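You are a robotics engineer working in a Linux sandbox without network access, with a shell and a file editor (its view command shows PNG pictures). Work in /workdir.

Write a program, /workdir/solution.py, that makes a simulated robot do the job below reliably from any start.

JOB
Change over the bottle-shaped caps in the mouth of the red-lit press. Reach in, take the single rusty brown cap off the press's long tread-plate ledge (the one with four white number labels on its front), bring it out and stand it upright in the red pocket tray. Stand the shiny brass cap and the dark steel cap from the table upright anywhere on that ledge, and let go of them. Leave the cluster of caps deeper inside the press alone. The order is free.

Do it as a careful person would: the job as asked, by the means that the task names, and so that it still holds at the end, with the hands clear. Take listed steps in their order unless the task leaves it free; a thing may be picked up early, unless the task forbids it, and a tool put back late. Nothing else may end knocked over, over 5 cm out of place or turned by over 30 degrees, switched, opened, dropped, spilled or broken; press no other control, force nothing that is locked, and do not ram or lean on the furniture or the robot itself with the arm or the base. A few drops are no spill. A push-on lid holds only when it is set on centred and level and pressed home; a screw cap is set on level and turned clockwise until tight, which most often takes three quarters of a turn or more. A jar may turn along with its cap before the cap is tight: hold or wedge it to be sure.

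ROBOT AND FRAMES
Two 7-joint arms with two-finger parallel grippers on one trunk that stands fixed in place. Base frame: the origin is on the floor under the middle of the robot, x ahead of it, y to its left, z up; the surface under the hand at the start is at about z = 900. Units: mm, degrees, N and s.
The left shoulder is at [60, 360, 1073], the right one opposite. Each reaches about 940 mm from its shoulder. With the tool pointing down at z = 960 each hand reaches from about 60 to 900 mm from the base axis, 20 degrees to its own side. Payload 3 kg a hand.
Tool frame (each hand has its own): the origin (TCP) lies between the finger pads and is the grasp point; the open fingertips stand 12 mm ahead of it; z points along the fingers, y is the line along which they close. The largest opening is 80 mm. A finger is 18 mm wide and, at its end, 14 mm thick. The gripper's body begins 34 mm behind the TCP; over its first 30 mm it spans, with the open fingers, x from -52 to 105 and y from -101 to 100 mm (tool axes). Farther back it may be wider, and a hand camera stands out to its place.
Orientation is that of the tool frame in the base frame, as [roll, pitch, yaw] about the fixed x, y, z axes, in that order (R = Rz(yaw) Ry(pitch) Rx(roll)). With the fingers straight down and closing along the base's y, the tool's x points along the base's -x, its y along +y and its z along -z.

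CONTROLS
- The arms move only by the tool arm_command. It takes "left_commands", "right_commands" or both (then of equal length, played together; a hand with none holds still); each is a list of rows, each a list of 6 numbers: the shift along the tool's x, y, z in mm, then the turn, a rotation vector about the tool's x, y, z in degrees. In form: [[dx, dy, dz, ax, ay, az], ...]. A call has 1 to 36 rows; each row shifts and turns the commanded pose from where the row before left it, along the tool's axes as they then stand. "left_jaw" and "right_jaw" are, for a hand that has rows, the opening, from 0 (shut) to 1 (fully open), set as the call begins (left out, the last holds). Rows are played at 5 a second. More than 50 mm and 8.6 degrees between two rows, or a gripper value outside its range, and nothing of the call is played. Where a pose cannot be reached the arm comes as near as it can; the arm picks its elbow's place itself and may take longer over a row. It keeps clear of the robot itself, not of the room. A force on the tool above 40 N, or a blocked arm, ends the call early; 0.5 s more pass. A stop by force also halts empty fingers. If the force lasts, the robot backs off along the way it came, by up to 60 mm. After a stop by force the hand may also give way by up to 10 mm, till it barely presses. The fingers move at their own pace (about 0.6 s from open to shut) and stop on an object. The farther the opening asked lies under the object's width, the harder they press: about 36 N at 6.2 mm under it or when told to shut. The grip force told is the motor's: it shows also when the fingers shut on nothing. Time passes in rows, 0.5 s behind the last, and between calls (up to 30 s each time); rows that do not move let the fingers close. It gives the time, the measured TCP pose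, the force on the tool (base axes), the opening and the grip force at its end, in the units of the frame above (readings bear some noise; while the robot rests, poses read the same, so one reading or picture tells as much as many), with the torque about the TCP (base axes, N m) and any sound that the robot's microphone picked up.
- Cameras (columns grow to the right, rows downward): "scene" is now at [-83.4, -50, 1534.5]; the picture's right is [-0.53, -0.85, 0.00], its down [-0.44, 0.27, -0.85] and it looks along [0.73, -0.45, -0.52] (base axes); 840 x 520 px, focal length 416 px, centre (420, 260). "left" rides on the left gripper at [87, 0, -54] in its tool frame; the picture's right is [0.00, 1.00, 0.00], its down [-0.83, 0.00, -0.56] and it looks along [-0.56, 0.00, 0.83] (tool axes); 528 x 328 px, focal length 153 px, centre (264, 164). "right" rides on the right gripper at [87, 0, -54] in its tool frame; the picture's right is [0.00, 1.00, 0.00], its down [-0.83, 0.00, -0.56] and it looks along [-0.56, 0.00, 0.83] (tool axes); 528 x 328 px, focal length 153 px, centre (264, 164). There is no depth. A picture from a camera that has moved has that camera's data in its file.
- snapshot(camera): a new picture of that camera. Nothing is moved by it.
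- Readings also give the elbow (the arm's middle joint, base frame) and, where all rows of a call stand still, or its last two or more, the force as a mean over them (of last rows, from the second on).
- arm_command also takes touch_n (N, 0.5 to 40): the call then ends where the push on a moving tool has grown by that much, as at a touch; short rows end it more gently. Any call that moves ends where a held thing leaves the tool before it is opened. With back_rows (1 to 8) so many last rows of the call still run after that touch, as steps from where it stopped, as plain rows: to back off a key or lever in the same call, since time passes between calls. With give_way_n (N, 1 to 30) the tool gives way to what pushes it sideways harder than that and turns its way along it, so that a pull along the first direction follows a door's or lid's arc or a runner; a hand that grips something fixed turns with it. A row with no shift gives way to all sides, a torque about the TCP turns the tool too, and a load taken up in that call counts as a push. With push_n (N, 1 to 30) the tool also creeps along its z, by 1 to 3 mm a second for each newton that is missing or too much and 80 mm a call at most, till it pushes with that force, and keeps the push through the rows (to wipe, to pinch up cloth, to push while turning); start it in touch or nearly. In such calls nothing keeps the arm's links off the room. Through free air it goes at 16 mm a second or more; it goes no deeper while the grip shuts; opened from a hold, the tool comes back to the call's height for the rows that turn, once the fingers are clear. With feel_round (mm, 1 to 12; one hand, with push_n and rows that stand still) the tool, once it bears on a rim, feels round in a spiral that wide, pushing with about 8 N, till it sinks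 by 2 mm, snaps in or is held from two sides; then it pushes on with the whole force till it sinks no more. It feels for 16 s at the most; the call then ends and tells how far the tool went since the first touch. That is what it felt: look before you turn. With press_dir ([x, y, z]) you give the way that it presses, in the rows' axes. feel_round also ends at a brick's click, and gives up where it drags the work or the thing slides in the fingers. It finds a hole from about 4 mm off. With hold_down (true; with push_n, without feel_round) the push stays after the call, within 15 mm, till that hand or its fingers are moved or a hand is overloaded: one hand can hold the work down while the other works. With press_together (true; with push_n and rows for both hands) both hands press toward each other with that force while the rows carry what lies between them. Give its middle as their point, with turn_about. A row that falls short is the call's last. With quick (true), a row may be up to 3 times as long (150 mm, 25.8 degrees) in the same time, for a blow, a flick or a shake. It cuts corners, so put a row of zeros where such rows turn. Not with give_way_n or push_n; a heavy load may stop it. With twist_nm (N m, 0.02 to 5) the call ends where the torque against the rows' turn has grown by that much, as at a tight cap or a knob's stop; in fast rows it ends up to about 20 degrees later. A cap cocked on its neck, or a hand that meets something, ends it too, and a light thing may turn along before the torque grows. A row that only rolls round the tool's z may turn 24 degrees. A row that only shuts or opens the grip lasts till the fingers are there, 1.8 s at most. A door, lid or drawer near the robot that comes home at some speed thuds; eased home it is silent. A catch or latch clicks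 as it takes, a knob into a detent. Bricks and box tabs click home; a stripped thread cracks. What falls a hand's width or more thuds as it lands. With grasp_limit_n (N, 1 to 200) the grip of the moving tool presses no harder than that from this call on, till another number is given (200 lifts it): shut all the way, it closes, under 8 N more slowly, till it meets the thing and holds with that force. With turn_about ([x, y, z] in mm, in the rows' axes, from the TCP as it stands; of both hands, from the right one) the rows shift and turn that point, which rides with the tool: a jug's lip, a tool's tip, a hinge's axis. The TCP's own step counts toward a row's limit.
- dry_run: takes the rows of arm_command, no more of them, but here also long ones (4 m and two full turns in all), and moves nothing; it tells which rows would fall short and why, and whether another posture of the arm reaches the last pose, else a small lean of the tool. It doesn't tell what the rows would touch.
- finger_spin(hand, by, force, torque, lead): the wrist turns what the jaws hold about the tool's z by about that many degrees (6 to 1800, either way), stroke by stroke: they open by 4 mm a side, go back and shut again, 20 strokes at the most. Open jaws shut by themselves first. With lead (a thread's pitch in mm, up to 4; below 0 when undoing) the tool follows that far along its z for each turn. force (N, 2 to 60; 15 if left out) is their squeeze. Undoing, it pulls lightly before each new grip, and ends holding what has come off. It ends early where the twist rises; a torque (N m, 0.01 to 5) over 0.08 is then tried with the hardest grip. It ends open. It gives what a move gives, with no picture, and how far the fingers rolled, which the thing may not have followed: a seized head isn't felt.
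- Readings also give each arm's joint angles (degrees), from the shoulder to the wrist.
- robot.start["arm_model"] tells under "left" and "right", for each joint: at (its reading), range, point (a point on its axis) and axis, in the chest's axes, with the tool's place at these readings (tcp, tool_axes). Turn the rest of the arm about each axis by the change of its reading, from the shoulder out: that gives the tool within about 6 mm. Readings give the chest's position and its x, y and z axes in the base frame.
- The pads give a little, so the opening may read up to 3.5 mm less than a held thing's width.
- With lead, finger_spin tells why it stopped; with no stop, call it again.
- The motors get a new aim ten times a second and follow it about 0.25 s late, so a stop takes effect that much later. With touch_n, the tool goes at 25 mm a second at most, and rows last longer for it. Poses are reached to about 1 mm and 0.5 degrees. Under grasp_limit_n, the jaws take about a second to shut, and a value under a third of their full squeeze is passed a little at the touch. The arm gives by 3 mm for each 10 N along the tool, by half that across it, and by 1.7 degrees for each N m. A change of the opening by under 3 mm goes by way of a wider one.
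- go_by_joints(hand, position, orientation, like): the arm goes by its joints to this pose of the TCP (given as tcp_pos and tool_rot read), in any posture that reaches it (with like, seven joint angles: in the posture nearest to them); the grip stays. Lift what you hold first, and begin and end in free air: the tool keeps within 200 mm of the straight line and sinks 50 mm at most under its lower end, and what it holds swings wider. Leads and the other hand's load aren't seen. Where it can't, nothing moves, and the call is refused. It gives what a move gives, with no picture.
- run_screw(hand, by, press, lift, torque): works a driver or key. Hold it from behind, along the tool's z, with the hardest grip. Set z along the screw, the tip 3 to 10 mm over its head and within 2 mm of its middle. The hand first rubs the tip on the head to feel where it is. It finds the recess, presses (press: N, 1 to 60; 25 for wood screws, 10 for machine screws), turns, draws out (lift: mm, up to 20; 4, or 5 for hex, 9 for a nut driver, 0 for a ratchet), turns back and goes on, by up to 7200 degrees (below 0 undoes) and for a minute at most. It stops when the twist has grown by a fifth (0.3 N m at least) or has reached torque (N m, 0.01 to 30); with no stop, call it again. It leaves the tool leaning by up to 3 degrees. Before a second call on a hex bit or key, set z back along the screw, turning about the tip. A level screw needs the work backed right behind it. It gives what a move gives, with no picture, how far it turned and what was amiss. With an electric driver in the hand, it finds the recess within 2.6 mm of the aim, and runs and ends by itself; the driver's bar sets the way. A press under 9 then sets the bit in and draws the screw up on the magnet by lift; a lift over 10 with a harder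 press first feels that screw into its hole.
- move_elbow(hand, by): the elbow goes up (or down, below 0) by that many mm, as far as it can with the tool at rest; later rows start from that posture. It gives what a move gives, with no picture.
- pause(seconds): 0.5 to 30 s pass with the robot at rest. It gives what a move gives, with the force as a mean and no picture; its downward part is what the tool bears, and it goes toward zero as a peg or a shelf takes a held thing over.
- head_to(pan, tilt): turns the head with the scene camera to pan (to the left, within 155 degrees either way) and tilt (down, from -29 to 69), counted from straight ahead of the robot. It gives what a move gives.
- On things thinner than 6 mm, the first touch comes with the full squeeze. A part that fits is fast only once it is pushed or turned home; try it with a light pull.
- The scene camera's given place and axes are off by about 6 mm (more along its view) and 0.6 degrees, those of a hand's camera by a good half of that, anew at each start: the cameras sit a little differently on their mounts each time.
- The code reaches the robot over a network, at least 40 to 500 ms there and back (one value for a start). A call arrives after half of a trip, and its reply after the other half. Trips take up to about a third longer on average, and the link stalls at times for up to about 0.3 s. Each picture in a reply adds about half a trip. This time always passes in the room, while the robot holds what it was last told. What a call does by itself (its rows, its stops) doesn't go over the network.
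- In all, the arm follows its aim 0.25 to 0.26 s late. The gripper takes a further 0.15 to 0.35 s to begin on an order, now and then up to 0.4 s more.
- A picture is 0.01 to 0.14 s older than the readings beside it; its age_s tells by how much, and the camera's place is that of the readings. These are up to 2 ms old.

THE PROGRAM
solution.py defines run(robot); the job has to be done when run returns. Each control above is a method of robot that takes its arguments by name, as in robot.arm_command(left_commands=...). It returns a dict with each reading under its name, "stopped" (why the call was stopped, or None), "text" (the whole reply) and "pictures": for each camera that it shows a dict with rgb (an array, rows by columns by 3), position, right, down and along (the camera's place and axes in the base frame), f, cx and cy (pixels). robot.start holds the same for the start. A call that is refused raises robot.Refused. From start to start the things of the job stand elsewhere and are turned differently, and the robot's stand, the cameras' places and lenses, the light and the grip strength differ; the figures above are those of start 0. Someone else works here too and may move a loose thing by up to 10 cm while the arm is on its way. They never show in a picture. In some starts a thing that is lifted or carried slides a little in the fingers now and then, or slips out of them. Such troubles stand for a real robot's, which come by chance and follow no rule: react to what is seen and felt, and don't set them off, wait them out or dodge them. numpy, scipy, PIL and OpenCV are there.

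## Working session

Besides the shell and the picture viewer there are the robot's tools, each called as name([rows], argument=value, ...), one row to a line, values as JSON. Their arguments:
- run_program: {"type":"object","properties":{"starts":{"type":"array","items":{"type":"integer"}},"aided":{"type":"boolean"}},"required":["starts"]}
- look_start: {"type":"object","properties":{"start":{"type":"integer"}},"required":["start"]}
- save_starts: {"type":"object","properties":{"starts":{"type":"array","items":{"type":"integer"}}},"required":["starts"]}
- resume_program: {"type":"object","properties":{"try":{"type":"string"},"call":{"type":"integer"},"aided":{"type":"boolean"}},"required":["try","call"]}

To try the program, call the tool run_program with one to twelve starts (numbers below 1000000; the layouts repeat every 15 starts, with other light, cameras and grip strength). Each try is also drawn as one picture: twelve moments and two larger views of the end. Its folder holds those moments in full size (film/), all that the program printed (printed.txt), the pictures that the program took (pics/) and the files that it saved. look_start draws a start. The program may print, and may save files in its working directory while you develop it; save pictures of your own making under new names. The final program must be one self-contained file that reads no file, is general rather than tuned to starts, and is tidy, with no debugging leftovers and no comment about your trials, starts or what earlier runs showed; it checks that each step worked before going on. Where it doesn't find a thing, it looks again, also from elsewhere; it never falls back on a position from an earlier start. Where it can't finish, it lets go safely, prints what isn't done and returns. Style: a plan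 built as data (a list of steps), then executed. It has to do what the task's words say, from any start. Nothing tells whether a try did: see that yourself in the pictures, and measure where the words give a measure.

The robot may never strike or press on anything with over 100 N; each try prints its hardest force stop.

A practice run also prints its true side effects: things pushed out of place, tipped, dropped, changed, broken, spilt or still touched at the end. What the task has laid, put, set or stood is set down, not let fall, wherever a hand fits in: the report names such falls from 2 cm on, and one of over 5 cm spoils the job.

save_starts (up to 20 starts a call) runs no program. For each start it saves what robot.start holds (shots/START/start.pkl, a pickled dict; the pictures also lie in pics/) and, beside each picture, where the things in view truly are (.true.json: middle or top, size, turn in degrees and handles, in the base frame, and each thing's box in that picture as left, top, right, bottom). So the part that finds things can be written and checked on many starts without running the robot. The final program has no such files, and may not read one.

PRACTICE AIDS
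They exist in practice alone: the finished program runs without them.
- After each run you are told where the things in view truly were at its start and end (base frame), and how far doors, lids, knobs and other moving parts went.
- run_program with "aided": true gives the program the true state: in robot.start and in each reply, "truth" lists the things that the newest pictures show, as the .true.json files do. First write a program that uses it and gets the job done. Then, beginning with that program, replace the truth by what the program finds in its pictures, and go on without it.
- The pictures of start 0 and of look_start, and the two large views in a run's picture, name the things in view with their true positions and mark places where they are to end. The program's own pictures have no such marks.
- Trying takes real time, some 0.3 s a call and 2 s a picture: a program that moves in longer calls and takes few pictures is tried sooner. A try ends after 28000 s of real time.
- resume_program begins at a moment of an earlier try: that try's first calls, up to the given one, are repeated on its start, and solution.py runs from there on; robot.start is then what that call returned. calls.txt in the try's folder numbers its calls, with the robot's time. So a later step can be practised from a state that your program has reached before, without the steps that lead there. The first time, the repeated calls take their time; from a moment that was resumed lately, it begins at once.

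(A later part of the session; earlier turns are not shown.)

View /tmp/a.png

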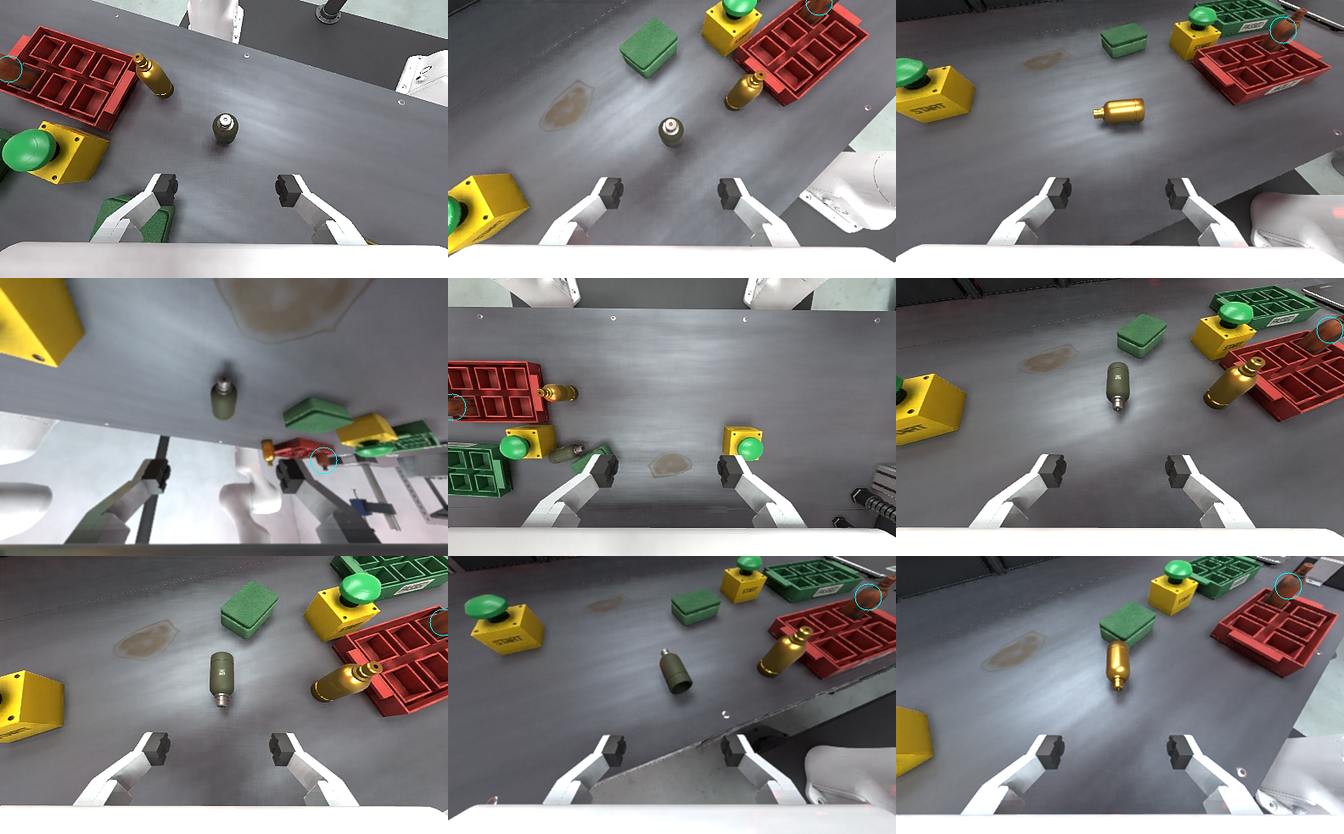

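```bash
cd /workdir/dev; ls; wc -l src/*.py; cat src/40_job.py
```

```text
a1.py
a10.py
a11.py
a2.py
a3.py
a4.py
a5.py
a6.py
a7.py
a8.py
a9.py
aided1.py
build.sh
calib_all.py
devwrap.py
drops.py
ds.py
ed.py
exlib.py
feas.py
geo.py
kin0.py
lens.pkl
lg.py
mkset.py
mont.py
mounts.pkl
off.py
pics.py
rp.py
src
src_011
t1.py
t10.py
t11.py
t12.py
t13.py
t14.py
t15.py
t16.py
t17.py
t18.py
t19.py
t2.py
t20.py
t21.py
t22.py
t23.py
t24.py
t3.py
t4.py
t5.py
t6.py
t7.py
t8.py
t9.py
tools_dump.py
whites.pkl
  216 src/10_head.py
  274 src/20_arm.py
  253 src/30_view.py
   50 src/32_ledge.py
  217 src/34_caps.py
  136 src/38_routes.py
  539 src/40_job.py
 1685 total
# ---------------------------------------------------------------- the cell

KINDS = {"rusty": "in the tray", "brass": "on the ledge", "steel": "on the ledge"}


class Cell:
    """Where things were last seen."""
    UPRIGHT_BONUS = 0.07

    def __init__(self, tray, ledge):
        self.tray, self.ledge = tray, ledge
        self.caps = {}
        self.clutter = Clutter(tray.origin)

    def spaces(self):
        return [table_space(self.ledge), ledge_space(self.ledge)]

    def caps_but(self, but):
        return [cap for kind, cap in self.caps.items() if kind != but]

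    def obstacles(self, but):
        tray = Box.within(self.tray, (*-TRAY_HALF, 0), (*TRAY_HALF, TRAY_HEIGHT))
        return furniture(self.ledge) + [tray, self.clutter] + self.caps_but(but)

    def best_cap(self, view, kind, least, near=None):
        """The likeliest pose of a cap in a view, if it agrees well enough with the picture; else None."""
        found = resting_caps(view, kind, TABLE_Z, table_space(self.ledge))
        if view.camera.origin[2] > LEDGE_Z + CAP_HEIGHT:
            found += resting_caps(view, kind, LEDGE_Z, ledge_space(self.ledge))
        found = [(agreement + self.UPRIGHT_BONUS * cap.upright, cap) for cap, agreement in found
                 if agreement > least and view.shows([cap.middle])[0]
                 and all(other.distance(cap.middle) > 8 for other in start_buttons(self.ledge) + self.caps_but(kind))
                 and (near is None or np.linalg.norm(cap.middle - near) < 150)]
        return max(found, key=itemgetter(0), default=(0, None))[1]

    def notice(self, view, but=None):
        """Takes note of the green things, and of caps that are new or have been moved."""
        self.clutter.update(view)
        for kind in KINDS:
            cap = None if kind == but else self.best_cap(view, kind, 0.74)
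            if cap is None:
                continue
            if self.ledge.into(cap.middle)[0] > -GLOW_REACH and (kind == "steel" or kind in self.caps):
                continue    # in the red glow, the steel cap and the rusty one look alike
            if kind not in self.caps or np.linalg.norm(cap.middle - self.caps[kind].middle) > 45:
                self.caps[kind] = cap

    def pockets(self):
        return self.tray.out_of([(x, y, POCKET_Z - TABLE_Z) for x, y in POCKETS])

    def in_place(self, kind):
        cap = self.caps[kind]
        if kind == "rusty":
            offsets = self.pockets() - cap.foot
            return cap.upright and np.hypot(*offsets[:, :2].T).min() < 12 and abs(offsets[0, 2]) < 12
        return cap.upright and (np.abs(self.ledge.into(cap.foot)) < [*LEDGE_HALF - 8, 12]).all()

    def nearest_cap(self, spot, but):
        return min((np.linalg.norm(spot - cap.middle) for cap in self.caps_but(but)), default=np.inf)

    def pocket_spots(self, but):
        """The pockets, as (place, penalty); the best leave room to pick up the other caps."""
        return [(spot, 0.15 * max(260 - self.nearest_cap(spot, but), 0)) for spot in self.pockets()]

    def ledge_spots(self, but, near):
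        """Places on the ledge with room for the hand, as (place, penalty)."""
        spots = self.ledge.out_of([(-22, y, 0) for y in range(-400, 401, 25)])
        return [(spot, 0.02 * abs(spot[1] - near[1])) for spot in spots if self.nearest_cap(spot, but) > 140]

    def table_spots(self, but, near):
        """The best few places on the table with room around them, as (place, penalty)."""
        spots = self.ledge.out_of(list(product(range(-560, -240, 40), range(-560, 400, 40), [TABLE_Z - LEDGE_Z])))
        free = room(self.obstacles(but)[1:], spots + 15 * UP)
        penalties = 0.3 * np.maximum(130 - free, 0) + 0.05 * np.linalg.norm((spots - near) * LEVEL, axis=1)
        return [(spots[k], penalties[k]) for k in np.argsort(penalties)[:16] if free[k] > 60]

    def lookouts(self, offset):
        """Views (target, azimuth, dip, distance) that together show the ledge, the table, and what is under the ledge."""
        table = TABLE_Z - LEDGE_Z
        rows = [(-20, 0, (-330, -50, 230), (0, 75, 260)),
                (-500, table, (-480, -200, 80, 330), (180, 88, 330)),
                (-250, table, (-550, -250, 50, 300), (0, 70, 380)),
                (-50, table, (-450, -180, 90), (0, 45, 300))]
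        return [(self.ledge.out_of([x, y + offset, z]), *aim) for x, z, ys, aim in rows for y in ys]


# ----------------------------------------------------------------- the job

class Job:
    """The robot at work. Each public method is a step of the plan and raises Setback if it fails."""
    HEAD_AIMS = [(0, 30), (-30, 30), (30, 30), (-15, 45), (15, 45), (-55, 35), (55, 35)]
    TRAY_VIEWS = [(180, 88, 330), (110, 85, 210), (250, 85, 210), (180, 65, 190)]
    POCKET_TRIES = (0.0, 2.5, -2.5, 5.0, -5.0)
    EASY_REACH = 820.0

    def __init__(self, robot):
        self.robot = robot
        self.hands = [Hand(robot, side) for side in ("left", "right")]
        self.hand, self.idle = self.hands
        self.main = None        # the hand on the side of the tray
        self.cell = None
        self.kind = None        # the cap that is being worked on
        self.held = None        # its pose in the tool frame, while it is gripped
        self.retreat = None     # the free pose at which the present route began
        self.doubt = False      # whether it may have moved since it was seen
        self.checked = set()    # the caps that were seen in their places after the last grip
        self.search_offsets = cycle((0, 100, -100))

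    # ---- moving and looking

    def _planner(self, on_tool, but, extra=()):
        robot = self.idle.arm.as_boxes(self.idle.joints) + [hand.arm.pedestal() for hand in self.hands]
        return Planner(self.hand.arm, on_tool, self.cell.obstacles(but) + robot + list(extra))

    def _go(self, offers, opening=OPEN):
        """Goes to the beginning of the best of some (route, penalty), and returns that route."""
        planner = self._planner(hand_balls(opening), self.kind)
        traveller = self._planner(hand_balls(OPEN, self.held), self.kind if self.held else None, self.cell.spaces())
        for margin, most in ((35, 12), (15, 24)):
            for route, posture in islice(planner.choices(offers, self.hand.joints), most):
                way = traveller.way(self.hand.joints, posture, margin)
                if way:
                    self.retreat = None
                    if all(self.hand.swing(q) for q in way):
                        self.retreat = route[0]
                        return route
        raise Unreachable("the arm finds no way there")

    def _choose_hand(self, cap):
        """The main hand does the work, unless a cap is far from it and nearer to the other one."""
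        spans = {hand: np.linalg.norm(cap.middle - hand.arm.shoulder) for hand in self.hands}
        if self.hand is (self.main if spans[self.main] < self.EASY_REACH else min(spans, key=spans.get)):
            return
        self._go([([self.hand.parking], 0)])
        self.hand, self.idle, self.retreat = self.idle, self.hand, None
        if not self.hand.lens:
            view = self._look_from(view_routes(self.hand.home, 180, 88, 330))
            self.hand.lens = {"grey": table_grey(view, self.hand.home)}

    def _look(self):
        self.hand.rest()
        picture = self.robot.snapshot(camera=self.hand.side)["pictures"][self.hand.side]
        view = View(picture, self.hand.width, **self.hand.lens)
        view.mark_press(self.cell.ledge)
        return view

    def _look_from(self, offers):
        self._go(offers)
        view = self._look()
        if self.hand.lens:
            self.cell.notice(view, but=self.kind)
        return view

    def _head_views(self):
        for pan, tilt in self.HEAD_AIMS:
            self.robot.head_to(pan=pan, tilt=tilt)
            yield View(self.robot.snapshot(camera="scene")["pictures"]["scene"])

    def _see_tray(self, view):
        tray = find_tray(view, self.cell.tray)
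        if tray is None:
            raise Setback("the tray is not where it was")
        self.cell.tray = tray

    # ---- steps that get to know the cell

    def find_places(self):
        for hand in self.hands:
            hand.glide(hand.parking, 40)
        tray = ledge = None
        for view in chain([View(self.robot.start["pictures"]["scene"])], self._head_views()):
            tray = tray or spot_tray(view)
            ledge = ledge or match_ledge(view, (650, 1150), (-900, 1100), len(LABELS))
            if tray and ledge:
                self.hand, self.idle = sorted(self.hands, key=lambda hand: np.linalg.norm(hand.home - tray.origin))
                self.main, self.cell = self.hand, Cell(tray, ledge)
                return
        raise Setback("the tray or the ledge is not to be seen")

    def calibrate_camera(self):
        sightings = []
        for aim in self.TRAY_VIEWS * 3:
            view = self._look_from(view_routes(self.cell.tray.origin, *aim))
            tray = find_tray(view, self.cell.tray)
            if tray is None:
                continue
            self.cell.tray = tray
            sightings = sightings[1 - len(self.TRAY_VIEWS):] + [(view, tray)]
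            if len(sightings) < len(self.TRAY_VIEWS):
                continue
            mount, tray, misfit = calibrate(sightings)
            if misfit < 0.3:
                widest = max((view for view, _ in sightings), key=lambda view: view.camera.origin[2])
                widest.grey = table_grey(widest, tray.origin)
                self.hand.lens = {"mount": mount, "grey": widest.grey}
                self.cell.tray = tray
                self.cell.notice(widest)
                return
        raise Setback("the views of the tray do not agree")

    def measure_ledge(self):
        shoulder = self.cell.ledge.into(self.hand.arm.shoulder)[1]
        for offset in (0, 150, -150):
            target = self.cell.ledge.out_of([-20, np.clip(shoulder + offset, -270, 270), 0])
            ledge = find_ledge(self._look_from(view_routes(target, 0, 50, 330, 20)), self.cell.ledge)
            if ledge is not None:
                self.cell.ledge = ledge
                return
        raise Setback("the labels of the ledge are not to be seen")

    # ---- finding a cap

    def _close_views(self, cap, dip):
        return close_view_routes(cap.middle, self.cell.obstacles(self.kind), 0, dip)

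    def _inspect(self, near):
        """A cap's pose from two close views, or None if it is not there."""
        self._choose_hand(near)
        first = self._look_from(self._close_views(near, 85))
        near = self.cell.best_cap(first, self.kind, 0.5, near.middle)
        if near is None:
            return None
        sight = unit(first.camera.origin - near.middle)
        second = self._look_from([(route, penalty) for route, penalty in self._close_views(near, 50)
                                  if 0.5 < unit(route[0].out_of(HAND_CAMERA.origin) - near.middle) @ sight < 0.85])
        cap, agreement = cap_from_views([first, second], self.kind, near)
        return settled(cap) if agreement > 0.56 else None

    def _search(self, near):
        """Looks over the table and the ledge, beginning near a place."""
        lookouts = self.cell.lookouts(next(self.search_offsets))
        for aim in sorted(lookouts, key=lambda aim: np.linalg.norm(aim[0] - near)):
            with suppress(Unreachable):
                rough = self.cell.best_cap(self._look_from(view_routes(*aim)), self.kind, 0.62)
                cap = rough and self._inspect(rough)
                if cap:
                    return cap
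        raise Setback("it is nowhere to be seen")

    def _locate(self):
        """Makes sure that the pose of the cap is known well enough to plan a grasp."""
        cap = self.cell.caps.get(self.kind)
        if cap is None or self.doubt or not cap.upright:
            near = self.hand.pose.origin if cap is None else cap.middle
            self.cell.caps.pop(self.kind, None)
            self.cell.caps[self.kind] = (cap and self._inspect(cap)) or self._search(near)
        self.doubt = False

    def _still_there(self, view, cap):
        """A cap as it is seen now, if it is about where and how it was; else the new sighting is noted."""
        if cap.upright:
            seen = self.cell.best_cap(view, self.kind, 0.55, cap.middle)
        else:
            seen, agreement = fit_cap([Patch(view, self.kind, cap.middle)], cap, SLIDES_AND_SWIVELS)
            seen = seen if agreement > 0.6 else None
        if seen is not None:
            self.cell.caps[self.kind] = seen
            if seen.axis @ cap.axis > 0.95 and np.linalg.norm((seen.foot - cap.foot) * LEVEL) < 15:
                return cap.shifted((seen.foot - cap.foot) * LEVEL)
        raise Setback("the cap is not where it was")

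    # ---- handling a cap

    def _close_on_standing(self, cap, grasp):
        """Goes round an upright cap, centres on it by its bore and grips it; returns its pose."""
        self.hand.glide(grasp, 15)
        top = find_top(self._look(), cap, 10)
        if top is None:
            raise Setback("the cap does not stand between the fingers")
        self.hand.glide(grasp.shifted(top - cap.top), 5)
        self.hand.grip()
        return cap.shifted(top - cap.top)

    def _close_on_lying(self, cap, grasp):
        """Feels its way round a lying cap and grips it; returns its pose."""
        self.hand.set_jaw(NARROW)
        self.hand.glide(grasp.shifted(45 * unit(self.hand.pose.origin - grasp.origin)), 15)
        if self.hand.creep(grasp, 3.0) and np.linalg.norm(self.hand.pose.origin - grasp.origin) > 8:
            raise Setback("the fingers met something beside the cap")
        self.hand.grip()
        return cap

    def _pick(self):
        cap = self.cell.caps[self.kind]
        self._choose_hand(cap)
        hover, grasp, lifted, clear = self._go(grasp_routes(cap, self.kind), OPEN if cap.upright else NARROW)
        view = self._look()
        self.cell.notice(view, but=self.kind)
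        seen = self._still_there(view, cap)
        close_on = self._close_on_standing if cap.upright else self._close_on_lying
        self.checked.clear()
        try:
            self.held = close_on(seen, grasp.shifted(seen.foot - cap.foot)).into(self.hand.pose)
        except Setback:
            self.hand.set_jaw(OPEN if cap.upright else NARROW)
            self.hand.glide(hover)
            raise
        gripped = self.hand.pose
        self.hand.glide(gripped.shifted(lifted.origin - grasp.origin), 15)
        if self._caught_by_neck():
            self.hand.creep(gripped)
            self._release()
            raise Slip("the cap slid down to its neck, and was set back")
        self.hand.glide(clear)
        self._check_hold()

    def _nudge(self):
        """Pushes a lying cap out of a place where the fingers cannot get round it."""
        cap = self.cell.caps[self.kind]
        obstacles = self.cell.obstacles(self.kind) + brinks(self.cell.ledge)
        hover, beside, pushed, clear = self._go(nudge_routes(cap, obstacles, self.hand.home), SHUT)
        seen = self._still_there(self._look(), cap)
        self.doubt = True
        self.hand.set_jaw(SHUT)
        if not self.hand.creep(beside.shifted(seen.foot - cap.foot), 5.0):
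            self.hand.creep(pushed.shifted(seen.foot - cap.foot), 5.0, touch=8.0)
            self.cell.caps[self.kind] = seen.shifted((self.hand.pose.origin - beside.origin) * LEVEL)
            hover = backed(self.hand.pose).shifted(clear.origin - backed(pushed).origin)
        self.hand.glide(hover)
        self.hand.set_jaw(OPEN)

    def _caught_by_neck(self):
        """Tells whether the cap has newly dropped in the fingers, so that they pinch its neck."""
        dropped = self.hand.width < 1.5 * CAP_RADIUS and grip_height(self.held) < 62
        if dropped:
            self.held = self.held.shifted((grip_height(self.held) - NECK_GRIP_HEIGHT) * self.held.axis)
        return dropped

    def _check_hold(self):
        """Looks at how the cap sits in the fingers, and returns that view."""
        view = self._look()
        self._caught_by_neck()
        if 20 < standing_tilt(self.held) < 80:
            self.held = held_cap(view, self.kind, self.hand.pose, self.held) or self.held
        return view

    def _hover(self, offers, tray_matters=False):
        """Carries the cap to just above where it is to be set down; returns the pose for that."""
        near, above, pose = self._go(offers)
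        before = self.held
        view = self._check_hold()
        self.cell.notice(view, but=self.kind)
        if tray_matters:
            was = self.cell.tray.origin
            self._see_tray(view)
            if np.linalg.norm(self.cell.tray.origin - was) > 8:
                raise Setback("the tray has been moved")
        if self.held.axis @ before.axis < 0.997 or np.linalg.norm(self.held.foot - before.foot) > 8:
            raise Slip("the cap slid in the fingers")
        self.hand.glide(above)
        return pose

    def _touch_down(self, level, slack):
        """Lowers the cap till it touches; tells whether that was within so many mm of a level."""
        def height():
            cap = self.held.out_of(self.hand.pose)
            return min(cap.foot[2], cap.top[2]) - CAP_RADIUS * np.hypot(*cap.axis[:2]) - level

        self._caught_by_neck()
        touched = self.hand.creep(self.hand.pose.shifted(-(height() + slack + 6) * UP))
        return touched and abs(height()) < slack

    def _release(self):
        """Lets go, draws back and looks at how the cap was left."""
        cap = settled(self.held.out_of(self.hand.pose))
        self.cell.caps[self.kind], self.held = cap, None
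        self.hand.set_jaw(OPEN)
        self.hand.glide(backed(self.hand.pose))
        self._still_there(self._look(), cap)

    def _put_in_tray(self):
        pose = self._hover(standing_routes(self.held, self.cell.pocket_spots(self.kind)), tray_matters=True)
        for offset in self.POCKET_TRIES:
            self._see_tray(self._check_hold())
            foot = self.held.out_of(self.hand.pose).foot
            shift = min((self.cell.pockets() - foot) * LEVEL, key=np.linalg.norm)
            above = self.hand.pose.shifted(shift + offset * unit(pose.axes[:, 2] * LEVEL))
            self.hand.glide(above, 5)
            if self._touch_down(POCKET_Z, 10):
                self._see_tray(self._look())
                self.cell.caps[self.kind] = self.held.out_of(self.hand.pose)
                if self.cell.in_place(self.kind):
                    return self._release()
            self.hand.glide(above, 10)
        raise Setback("the cap does not go into a pocket")

    def _put_on_level(self, level, offers):
        self._hover(offers)
        above = self.hand.pose
        if not self._touch_down(level, 16):
            self.hand.glide(above, 10)
            raise Setback("the cap did not come to rest where it should")
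        self._release()

    def _put_on_ledge(self):
        spots = self.cell.ledge_spots(self.kind, self.hand.arm.shoulder)
        self._put_on_level(LEDGE_Z, standing_routes(self.held, spots, range(-40, 41, 10)))

    def _put_on_table(self):
        """Stands the cap on the table, or else lays it there, to be gripped anew."""
        spots = self.cell.table_spots(self.kind, (self.hand.home + self.main.home) / 2)
        if regrips_needed(self.held, self.kind) < 2:
            with suppress(Unreachable):
                return self._put_on_level(TABLE_Z, standing_routes(self.held, spots))
        self._put_on_level(TABLE_Z, laying_routes(self.held, spots))

    def _put(self):
        if regrips_needed(self.held, self.kind) == 0:
            with suppress(Unreachable):
                if self.kind != "rusty":
                    return self._put_on_ledge()
                if self.hand is self.main:
                    return self._put_in_tray()
        self._put_on_table()

    # ---- steps that do the work

    def move_cap(self, kind):
        self.kind = kind
        for _ in range(9):
            if self.held is not None:
                self._put()
                continue
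            self._locate()
            if self.cell.in_place(kind):
                return
            try:
                self._pick()
            except Unreachable:
                if self.cell.caps[kind].upright:
                    raise
                self._nudge()
        raise Setback("it takes too many grips")

    def check_cap(self, kind):
        """Looks at a cap once more, and puts it right if need be."""
        if kind in self.checked:
            return
        self.kind = kind
        if self.held is None and not self.doubt and kind in self.cell.caps and self.cell.in_place(kind):
            self._choose_hand(self.cell.caps[kind])
            view = self._look_from(self._close_views(self.cell.caps[kind], 70))
            if kind == "rusty":
                self._see_tray(view)
            self._still_there(view, self.cell.caps[kind])
        self.move_cap(kind)
        self.checked.add(kind)

    def clear_hand(self):
        self.kind = None
        self._go(view_routes(self.hand.home, 180, 88, 400))

    def recover(self):
        """Gets ready to try a step again."""
        if not self.hand.holding:
            if self.held is not None:
                self.held = None
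                self.cell.caps.pop(self.kind, None)
            self.hand.gripping = False
            if self.retreat is not None:
                with suppress(Setback):
                    self.hand.glide(self.retreat)
            self.hand.set_jaw(OPEN)
        self.doubt = self.held is None

    def let_go(self):
        """Sets down what the hand still holds."""
        if self.held is not None:
            with suppress(Setback):
                self._put_on_table()
        if self.held is not None:
            with suppress(Setback):
                self.hand.creep(self.hand.pose.shifted((TABLE_Z - self.hand.pose.origin[2]) * UP))
                self._release()
        self.recover()
        self.doubt = False


def settled(cap):
    """A cap that nearly stands or lies on the table or on the ledge does so exactly."""
    if cap.upright:
        axis, height, within = UP, CAP_HEIGHT / 2, 12
    elif abs(cap.axis[2]) < 0.2:
        axis, height, within = unit(cap.axis * LEVEL), CAP_RADIUS, 7
    else:
        return cap
    sinks = np.array([TABLE_Z, LEDGE_Z]) + height - cap.middle[2]
    sink = next(iter(sinks[np.abs(sinks) < within]), 0)
    return Cap.around(cap.middle + sink * UP, axis)


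# ---------------------------------------------------------------- the plan

@dataclass
class Step:
    what: str
    action: Callable
    arguments: tuple = ()
    tries: int = 5
    vital: bool = False


MOST_SLIPS = 20
MOVES = [Step(f"stand the {kind} cap {KINDS[kind]}", Job.move_cap, (kind,)) for kind in ("rusty", "steel", "brass")]
CHECKS = [Step(f"check the {kind} cap", Job.check_cap, (kind,), tries=3) for kind in ("brass", "steel", "rusty")]
PLAN = [
    Step("find the tray and the ledge", Job.find_places, tries=2, vital=True),
    Step("calibrate the hand's camera on the tray", Job.calibrate_camera, tries=3, vital=True),
    Step("measure the ledge", Job.measure_ledge, tries=2, vital=True),
    *MOVES,
    *CHECKS,
    *CHECKS,    # these look again only if a cap had to be put right in between
    Step("take the hand clear", Job.clear_hand, tries=2),
]


def carry_out(job, step):
    """Tries a step till it works; tells whether it did."""
    failures = slips = 0
    while failures < step.tries and slips < MOST_SLIPS:
        try:
            step.action(job, *step.arguments)
            return True
        except Setback as setback:
            print(f"{step.what}: {setback}")
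            slips += isinstance(setback, Slip)
            failures += not isinstance(setback, Slip)
            job.recover()
    job.let_go()
    return False


def run(robot):
    job = Job(robot)
    for step in PLAN:
        if not carry_out(job, step) and step.vital:
            break
    undone = [f"the {kind} cap is not known to stand {place}" for kind, place in KINDS.items() if kind not in job.checked]
    print("Not done: " + "; ".join(undone) if undone else "All three caps stand in their places.")
```

```bash
cd /workdir/dev; cat src/10_head.py src/20_arm.py
```

```text
"""Change over the caps of the red-lit press.

The rusty cap goes from the ledge into a pocket of the red tray; the brass cap
and the steel cap go from the table onto the ledge. One arm does the work, with
the hand tilted so that it reaches the ledge and its camera looks down on the
cap. Units are mm, degrees and N, in the base frame unless said otherwise.
"""
from contextlib import suppress
from dataclasses import dataclass
from functools import cache
from itertools import chain, cycle, islice, product
from operator import itemgetter
from typing import Callable

import cv2
import numpy as np
from scipy.ndimage import distance_transform_edt, map_coordinates
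from scipy.sparse.csgraph import dijkstra
from scipy.spatial.transform import Rotation

UP = np.array([0.0, 0.0, 1.0])
LEVEL = np.array([1.0, 1.0, 0.0])

# Sizes of the things. Where they stand is measured anew in every run.
TABLE_Z = 900.0
LEDGE_Z = 1166.0
LEDGE_HALF = np.array([60.0, 480.0])
GLOW_REACH = 280.0
POCKET_Z = TABLE_Z + 6.0
TRAY_HALF = np.array([68.0, 116.0])
TRAY_BODY_HALF = np.array([68.0, 99.0])
TRAY_HEIGHT = 30.0
POCKET_HALF = np.array([23.0, 23.0])
POCKET_RIM = 26.0
POCKETS = [(x, y) for x in (-31.5, 31.5) for y in (-63.0, 0.0, 63.0)]
CAP_RADIUS = 18.2
CAP_HEIGHT = 78.0
OPEN, NARROW, SHUT = 80.0, 54.0, 0.0
PARKING = np.array([280.0, 450.0, 1440.0])


class Setback(Exception):
    """A step went wrong; it may be tried again after a fresh look."""


class Slip(Setback):
    """The cap has moved in the fingers, or has left them."""


class Unreachable(Setback):
    """None of the routes on offer can be taken."""


# ---------------------------------------------------------------- geometry

def unit(v):
    return v / np.linalg.norm(v, axis=-1, keepdims=True)


def heading(degrees):
    return np.array([np.cos(np.radians(degrees)), np.sin(np.radians(degrees)), 0.0])


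def azimuth_of(vector):
    return np.degrees(np.arctan2(vector[1], vector[0]))


def about_z(degrees):
    return np.column_stack([heading(degrees), heading(degrees + 90), UP])


def outside(beyond):
    """The signed distance from a solid, given how far a point lies beyond each pair of its faces."""
    return np.linalg.norm(np.maximum(beyond, 0), axis=-1) + np.minimum(beyond.max(-1), 0)


def tilted(azimuth, tilt):
    """Tool axes with the fingers leaning from straight down toward azimuth, camera on top."""
    sin, cos = np.sin(np.radians(tilt)), np.cos(np.radians(tilt))
    x = cos * heading(azimuth) + sin * UP
    z = sin * heading(azimuth) - cos * UP
    return np.column_stack([x, np.cross(z, x), z])


@dataclass
class Pose:
    """An origin and the axes (as columns) of a frame."""
    origin: np.ndarray
    axes: np.ndarray

    @staticmethod
    def level(x, y, z, yaw):
        return Pose(np.array([x, y, z], float), about_z(yaw))

    @property
    def yaw(self):
        return azimuth_of(self.axes[:, 0])

    def out_of(self, local):
        return np.asarray(local) @ self.axes.T + self.origin

    def into(self, points):
        return (np.asarray(points) - self.origin) @ self.axes

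    def shifted(self, by):
        return Pose(self.origin + by, self.axes)


@dataclass
class Cap:
    """The middle of a cap's foot, and the direction from there to its neck."""
    foot: np.ndarray
    axis: np.ndarray

    @staticmethod
    def around(middle, axis):
        return Cap(middle - axis * CAP_HEIGHT / 2, axis)

    @property
    def middle(self):
        return self.foot + self.axis * CAP_HEIGHT / 2

    @property
    def top(self):
        return self.foot + self.axis * CAP_HEIGHT

    @property
    def upright(self):
        return self.axis[2] > np.cos(np.radians(12))

    def shifted(self, by):
        return Cap(self.foot + by, self.axis)

    def out_of(self, frame):
        return Cap(frame.out_of(self.foot), frame.axes @ self.axis)

    def into(self, frame):
        return Cap(frame.into(self.foot), self.axis @ frame.axes)

    def distance(self, points):
        height = (points - self.foot) @ self.axis
        radial = np.linalg.norm(points - self.foot - height[..., None] * self.axis, axis=-1)
        return np.min([outside(np.stack([radial - radius, np.abs(height - top / 2) - top / 2], -1))
                       for radius, top in ((CAP_RADIUS + 2, 60), (11, CAP_HEIGHT + 1))], 0)


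@dataclass
class Box:
    """An obstacle."""
    centre: Pose
    half: np.ndarray

    @staticmethod
    def within(frame, low, high):
        low, high = np.array(low, float), np.array(high, float)
        return Box(Pose(frame.out_of((low + high) / 2), frame.axes), (high - low) / 2)

    def distance(self, points):
        return outside(np.abs(self.centre.into(points)) - self.half)


def room(obstacles, points):
    """How far each point is from the nearest obstacle."""
    return np.min([obstacle.distance(points) for obstacle in obstacles], 0)


# The hand's camera in the tool frame, and a finger's sections from its tip back:
# z, inner and outer y from the pad's face, and half its width in x.
HAND_CAMERA = Pose(np.array([87.0, 0.0, -54.0]), np.array([[0, -0.8257, -0.564], [1, 0, 0], [0, -0.564, 0.8257]]))
FINGER = [(12, 0, 14, 9), (-10, 0, 15, 9), (-24, 6, 25, 11), (-40, 6, 36, 12)]


def furniture(ledge):
    """What is fixed in the cell, set out from the middle of the ledge's top."""
    table = TABLE_Z - LEDGE_Z
    spans = [
        ((-700, -2000, table - 60), (500, 2000, table)),            # table top
        ((-76, -510, -56), (75, 530, 0)),                           # ledge
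        ((-76, -510, 0), (-69, 530, 20)),                           # lip along its front
        ((-76, -510, 0), (75, -495, 20)),                           # lips at its ends
        ((-76, 510, 0), (75, 530, 20)),
        ((50, -540, table), (500, 700, -50)),                       # bins below it
        ((85, -700, table), (500, 700, 45)),                        # chutes behind it
        ((130, -700, table), (500, 700, 900)),                      # inside of the press
        ((-300, 540, table), (130, 900, 900)),                      # post and hoses
        ((-850, 620, table), (-540, 1100, 10)),                     # control desk
        ((-720, -850, table), (-495, -650, 90)),                    # height gauge
        ((-465, -840, table), (-230, -660, table + 28)),            # scale
        ((-25, -810, table), (130, -555, table + 25)),              # foot plate of the press
        ((-700, -2000, table), (500, -890, 90)),                    # pan and stands
    ]
    return [Box.within(ledge, low, high) for low, high in spans] + start_buttons(ledge)


def start_buttons(ledge):
    table = TABLE_Z - LEDGE_Z
    return [Box.within(ledge, (-408, y - 38, table), (-332, y + 38, table + 78)) for y in (-255, 255)]


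def brinks(ledge):
    """The edges over which a cap could roll."""
    table = TABLE_Z - LEDGE_Z
    return [Box.within(ledge, (-900, -2000, table), (-650, 2000, table + 60)),
            Box.within(ledge, (40, -510, 0), (90, 530, 60))]


def table_space(ledge):
    """Where loose things may be on the table."""
    return Box.within(ledge, (-700, -890, TABLE_Z - LEDGE_Z), (50, 620, TABLE_Z - LEDGE_Z + 85))


def ledge_space(ledge):
    """Where loose things may be on the ledge."""
    return Box.within(ledge, (-80, -505, 0), (85, 525, 85))


# ------------------------------------------------- kinematics and planning

def hand_balls(opening, held=None):
    """Balls (x, y, z, radius) that cover the gripper, its camera, the wrist and a held cap, in the tool frame."""
    palm = [(x, y, z, 12) for x in (-40, -8, 24) for y in np.linspace(-89, 89, 9) for z in (-50, -75, -100)]
    fingers = [(0, side * (opening / 2 + y), z, radius)
               for side in (-1, 1) for y, z, radius in ((7, 3, 12), (12, -14, 13), (18, -30, 14))]
    behind = [(87, 0, -56, 24), (55, 0, -72, 20), (0, 0, -135, 60), (0, 0, -190, 55), (0, 0, -235, 55)]
    load = [(*(held.foot + held.axis * height), CAP_RADIUS + 3) for height in (12, 36, 60)] if held else []
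    return np.array(palm + fingers + behind + load, float)


OPEN_HAND = hand_balls(OPEN)


class Arm:
    """Kinematics of one arm, for many postures at once (joint angles in radians)."""

    def __init__(self, model, chest):
        self.at = np.radians(model["at"])
        self.low, self.high = np.radians(model["range"]).T
        self.points = np.array(model["point"]) + chest
        self.axes = unit(np.array(model["axis"]))
        self.tcp = np.array(model["tcp"]) + chest
        self.tool = Rotation.from_matrix(np.transpose(model["tool_axes"])).as_matrix()
        self.shoulder = self.points[0]

    def forward(self, q):
        """TCP, tool axes, and each joint's point and axis."""
        q = np.atleast_2d(q)
        turn, shift = np.tile(np.eye(3), (len(q), 1, 1)), np.zeros((len(q), 3))
        points, axes = [], []
        for point, axis, angle in zip(self.points, self.axes, (q - self.at).T[..., None, None]):
            points.append(turn @ point + shift)
            axes.append(turn @ axis)
            cross = np.cross(np.eye(3), axis)
            turn = turn @ (np.eye(3) + np.sin(angle) * cross + (1 - np.cos(angle)) * (cross @ cross))
            shift = points[-1] - turn @ point
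        return turn @ self.tcp + shift, turn @ self.tool, np.stack(points, 1), np.stack(axes, 1)

    def pose(self, q):
        tcp, tool, _, _ = self.forward(q)
        return Pose(tcp[0], tool[0])

    def solve(self, origins, tool_axes, seeds, rounds=30):
        """The postures near the seeds that reach the poses, and which of them do."""
        q = np.array(seeds, float, ndmin=2)
        for _ in range(rounds):
            tcp, tool, points, axes = self.forward(q)
            turn = Rotation.from_matrix(tool_axes @ tool.transpose(0, 2, 1)).as_rotvec()
            error = np.hstack([(origins - tcp) / 300, turn])
            effect = np.concatenate([np.cross(axes, tcp[:, None] - points) / 300, axes], 2)
            damped = effect.transpose(0, 2, 1) @ effect + 1e-3 * np.eye(6)
            step = (effect @ np.linalg.solve(damped, error[..., None]))[..., 0]
            step *= 0.5 / np.maximum(0.5, np.abs(step).max(1, keepdims=True))
            q = np.clip(q + step, self.low + 0.05, self.high - 0.05)
        return q, np.linalg.norm(error, axis=1) < 4e-3

    def leeway(self, q):
        """Degrees to the nearest joint limit or to a stretched elbow."""
        limits = np.minimum(q - self.low, self.high - q).min(1)
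        return np.minimum(np.degrees(limits), np.degrees(q[:, 3]) - 30)

    def balls(self, q, on_tool=OPEN_HAND):
        """Centres and radii of the balls on the tool, and of balls that cover the links."""
        tcp, tool, points, axes = self.forward(q)
        elbow, wrist, hinge = points[:, 3], points[:, 4], axes[:, 5]
        links = [elbow + (wrist - elbow) * part for part in (0, 0.25, 0.5, 0.75, 1)]
        links += [wrist + 70 * hinge, wrist - 70 * hinge]
        centres = np.hstack([tcp[:, None] + on_tool[:, :3] @ tool.transpose(0, 2, 1), np.stack(links, 1)])
        return centres, np.r_[on_tool[:, 3], [70] * 5, [58] * 2]

    def as_boxes(self, q):
        """This arm as obstacles for the other one."""
        centres, radii = self.balls(q)
        _, _, points, _ = self.forward(q)
        parts = [(centre, radius) for centre, radius in zip(centres[0], radii) if radius > 20]
        parts += [((self.shoulder + points[0, 3]) / 2, 75), (self.pose(q).out_of([0, 0, -50]), 100)]
        return [Box(Pose(centre, np.eye(3)), np.full(3, 0.9 * radius)) for centre, radius in parts]

    def pedestal(self):
        return Box.within(Pose(self.shoulder, np.eye(3)), (-90, -80, -400), (70, 80, 70))


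class Planner:
    """Finds postures and ways for one arm among obstacles."""
    SEEDS = np.random.default_rng(0).uniform(
        np.radians([-80, -30, -50, 40, -90, 10, -200]), np.radians([80, 50, 50, 150, 90, 130, 100]), (24, 7))
    LEAST_GAP = 3.0
    TRAVEL_WEIGHTS = np.array([1.0, 1.0, 1.0, 0.5, 0.7, 0.3, 0.2])
    DETOURS = [(x, 0, z) for x, z in ((0, 80), (-80, 80), (-70, 0), (-140, 0), (-220, 50), (0, 160), (-80, 160),
                                      (-160, 160), (80, 160), (-80, 260), (-200, 260), (80, 260))]

    def __init__(self, arm, on_tool, obstacles):
        self.arm, self.on_tool, self.obstacles = arm, on_tool, obstacles

    def gaps(self, q):
        """The gap to each obstacle (rows) in each posture (columns)."""
        centres, radii = self.arm.balls(q, self.on_tool)
        return np.array([(obstacle.distance(centres) - radii).min(1) for obstacle in self.obstacles])

    def hand_gap(self, pose):
        return (room(self.obstacles, pose.out_of(self.on_tool[:, :3])) - self.on_tool[:, 3]).min()

    def posture_cost(self, q, now):
        _, _, points, _ = self.arm.forward(q)
        low_elbow = np.maximum(self.arm.shoulder[2] + 150 - points[:, 3, 2], 0)
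        twisted = np.maximum(np.degrees(np.abs(q[:, [0, 2, 4]])) - 60, 0).sum(1)
        cramped = np.maximum(22 - self.arm.leeway(q), 0)
        return 4 * np.abs(q - now) @ self.TRAVEL_WEIGHTS + 0.1 * low_elbow + 0.15 * twisted + 1.5 * cramped

    def rank(self, routes, penalties, now):
        """The routes that can be followed, best first, as (cost, index, first posture).

        A route is a list of tool poses, followed in straight lines; all are equally long.
        """
        origins = np.array([[pose.origin for pose in route] for route in routes])
        axes = np.array([[pose.axes for pose in route] for route in routes])
        seeds = np.vstack([now, self.SEEDS])
        index = np.repeat(np.arange(len(routes)), len(seeds))
        q, reached = self.arm.solve(origins[index, -1], axes[index, -1], np.tile(seeds, (len(routes), 1)))
        cost = np.where(reached, self.posture_cost(q, now), np.inf).reshape(len(routes), -1)
        keep = (np.argsort(cost, 1)[:, :max(3, 300 // len(routes))] + len(seeds) * np.arange(len(routes))[:, None]).ravel()
        keep = keep[reached[keep]]
        if not len(keep):
            return []
        q, index = q[keep], index[keep]
        cost, gap, good = self.posture_cost(q, now), self.gaps(q).min(0), self.arm.leeway(q) > 6
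        for leg in range(origins.shape[1] - 1, 0, -1):
            for part in (1 / 3, 2 / 3, 1):
                origin = origins[index, leg] * (1 - part) + origins[index, leg - 1] * part
                q, reached = self.arm.solve(origin, axes[index, leg - 1], q, 8)
                good &= reached & (self.arm.leeway(q) > 6)
                gap = np.minimum(gap, self.gaps(q).min(0))
        cost += 1.5 * np.maximum(22 - gap, 0) + np.array(penalties)[index]
        return [(cost[k], index[k], q[k]) for k in np.argsort(cost) if good[k] and gap[k] >= self.LEAST_GAP]

    def choices(self, offers, now):
        """Of some (route, penalty), those that can be followed, about best first, as (route, first posture)."""
        roomy = (offer for offer in sorted(offers, key=lambda offer: offer[1])
                 if min(map(self.hand_gap, offer[0])) >= self.LEAST_GAP)
        while batch := list(islice(roomy, 150)):
            for _, index, posture in self.rank(*zip(*batch), now)[:12]:
                yield batch[index][0], posture

    def way(self, start, goal, margin):
        """Postures that lead from start to goal clear of the obstacles; none if no way is found.

        The way keeps a margin from each obstacle, or less from those that are close at its ends.
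        """
        ends = self.gaps(np.array([start, goal])).min(1)
        wanted = np.minimum(margin * np.minimum(ends / 50, 1), ends - 4)[:, None]

        @cache
        def clear(a, b):
            return (self.gaps(np.linspace(nodes[a], nodes[b], 25)) >= wanted).all()

        nodes = np.array([start, goal])
        if clear(0, 1):
            return [goal]
        seeds = np.repeat(np.linspace(start, goal, 5), len(self.DETOURS), 0)
        tcp, tool, _, _ = self.arm.forward(seeds)
        q, reached = self.arm.solve(tcp + np.tile(self.DETOURS, (5, 1)), tool, seeds)
        nodes = np.vstack([nodes, q[reached & (self.gaps(q) >= wanted).all(0)]])
        lengths = np.abs(nodes[:, None] - nodes) @ self.TRAVEL_WEIGHTS + 1.0
        for _ in range(150):
            onward = dijkstra(lengths, indices=1, return_predecessors=True)[1]
            if onward[0] < 0:
                break
            legs = [(0, onward[0])]
            while legs[-1][1] != 1:
                legs.append((legs[-1][1], onward[legs[-1][1]]))
            blocked = [leg for leg in legs if not clear(*leg)]
            if not blocked:
                return [nodes[b] for _, b in legs]
            for a, b in blocked:
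                lengths[a, b] = lengths[b, a] = np.inf
        return []


# ------------------------------------------------------------ robot's hand

class Hand:
    """One arm of the real robot: moves that are checked, and its latest readings."""
    STILL = [0.0] * 6

    def __init__(self, robot, side):
        self.robot, self.side = robot, side
        self.readings = robot.start
        self.arm = Arm(robot.start["arm_model"][side], np.array(robot.start["chest position"]))
        self.parking = Pose(PARKING * (1, np.sign(self.arm.shoulder[1]), 1), self.pose.axes)
        self.home = self.arm.shoulder * LEVEL + (370, 0, TABLE_Z)     # where on the table it works most easily
        self.lens = {}      # what is known of its camera
        self.gripping = False

    def read(self, name):
        return np.array(self.readings[f"{self.side}_{name}"])

    @property
    def pose(self):
        return Pose(self.read("tcp_pos"), Rotation.from_euler("xyz", self.read("tool_rot"), degrees=True).as_matrix())

    @property
    def joints(self):
        return np.radians(self.read("joint angles"))

    @property
    def width(self):
        return float(self.read("grip_width"))

    @property
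    def holding(self):
        return self.gripping and self.width > 8

    def take(self, readings):
        """Keeps new readings; tells whether the call was stopped."""
        self.readings = readings
        if self.gripping and not self.holding:
            raise Slip("the fingers are empty")
        return readings["stopped"] is not None

    def rest(self, seconds=0.5):
        self.take(self.robot.pause(seconds=seconds))

    def play(self, rows, **options):
        return self.take(self.robot.arm_command(**{f"{self.side}_commands": rows}, **options))

    def set_jaw(self, opening):
        self.gripping = False
        self.play([self.STILL] * 5, **{f"{self.side}_jaw": opening / OPEN})

    def grip(self):
        self.set_jaw(SHUT)
        if abs(self.width - 2 * CAP_RADIUS) > 5:
            raise Setback("the fingers did not close on the cap's body")
        self.gripping = True

    def rows_to(self, goal, step):
        now = self.pose
        shift = goal.origin - now.origin
        turn = Rotation.from_matrix(now.axes.T @ goal.axes).as_rotvec()
        count = int(np.clip(np.ceil(max(np.linalg.norm(shift) / step, np.degrees(np.linalg.norm(turn)) / 5)), 1, 34))
        axes = [now.axes @ Rotation.from_rotvec(turn * k / count).as_matrix() for k in range(count)]
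        return [np.r_[shift @ at / count, np.degrees(turn) / count].tolist() for at in axes]

    def glide(self, goal, step=20.0):
        """Goes in a straight line."""
        if self.play(self.rows_to(goal, step) + [self.STILL] * 2):
            raise Setback(self.readings["stopped"])
        if np.linalg.norm(self.pose.origin - goal.origin) > 6:
            raise Setback("the arm fell short of its aim")

    def creep(self, goal, step=2.0, touch=3.0):
        """Goes gently in a straight line till it touches; tells whether it did."""
        return self.play(self.rows_to(goal, step), touch_n=touch)

    def swing(self, goal):
        """Goes by its joints to a posture, in pieces so that it keeps to the planned way; False if refused."""
        start = self.joints
        pieces = int(np.ceil(np.abs(goal - start).max() / np.radians(100)))
        for piece in range(1, pieces + 1):
            q = start + (goal - start) * piece / pieces
            pose = self.arm.pose(q)
            angles = Rotation.from_matrix(pose.axes).as_euler("xyz", degrees=True)
            try:
                readings = self.robot.go_by_joints(hand=self.side, position=pose.origin.tolist(),
                                                   orientation=angles.tolist(), like=np.degrees(q).tolist())
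            except self.robot.Refused:
                return False
            if self.take(readings):
                raise Setback(readings["stopped"])
        return True
```

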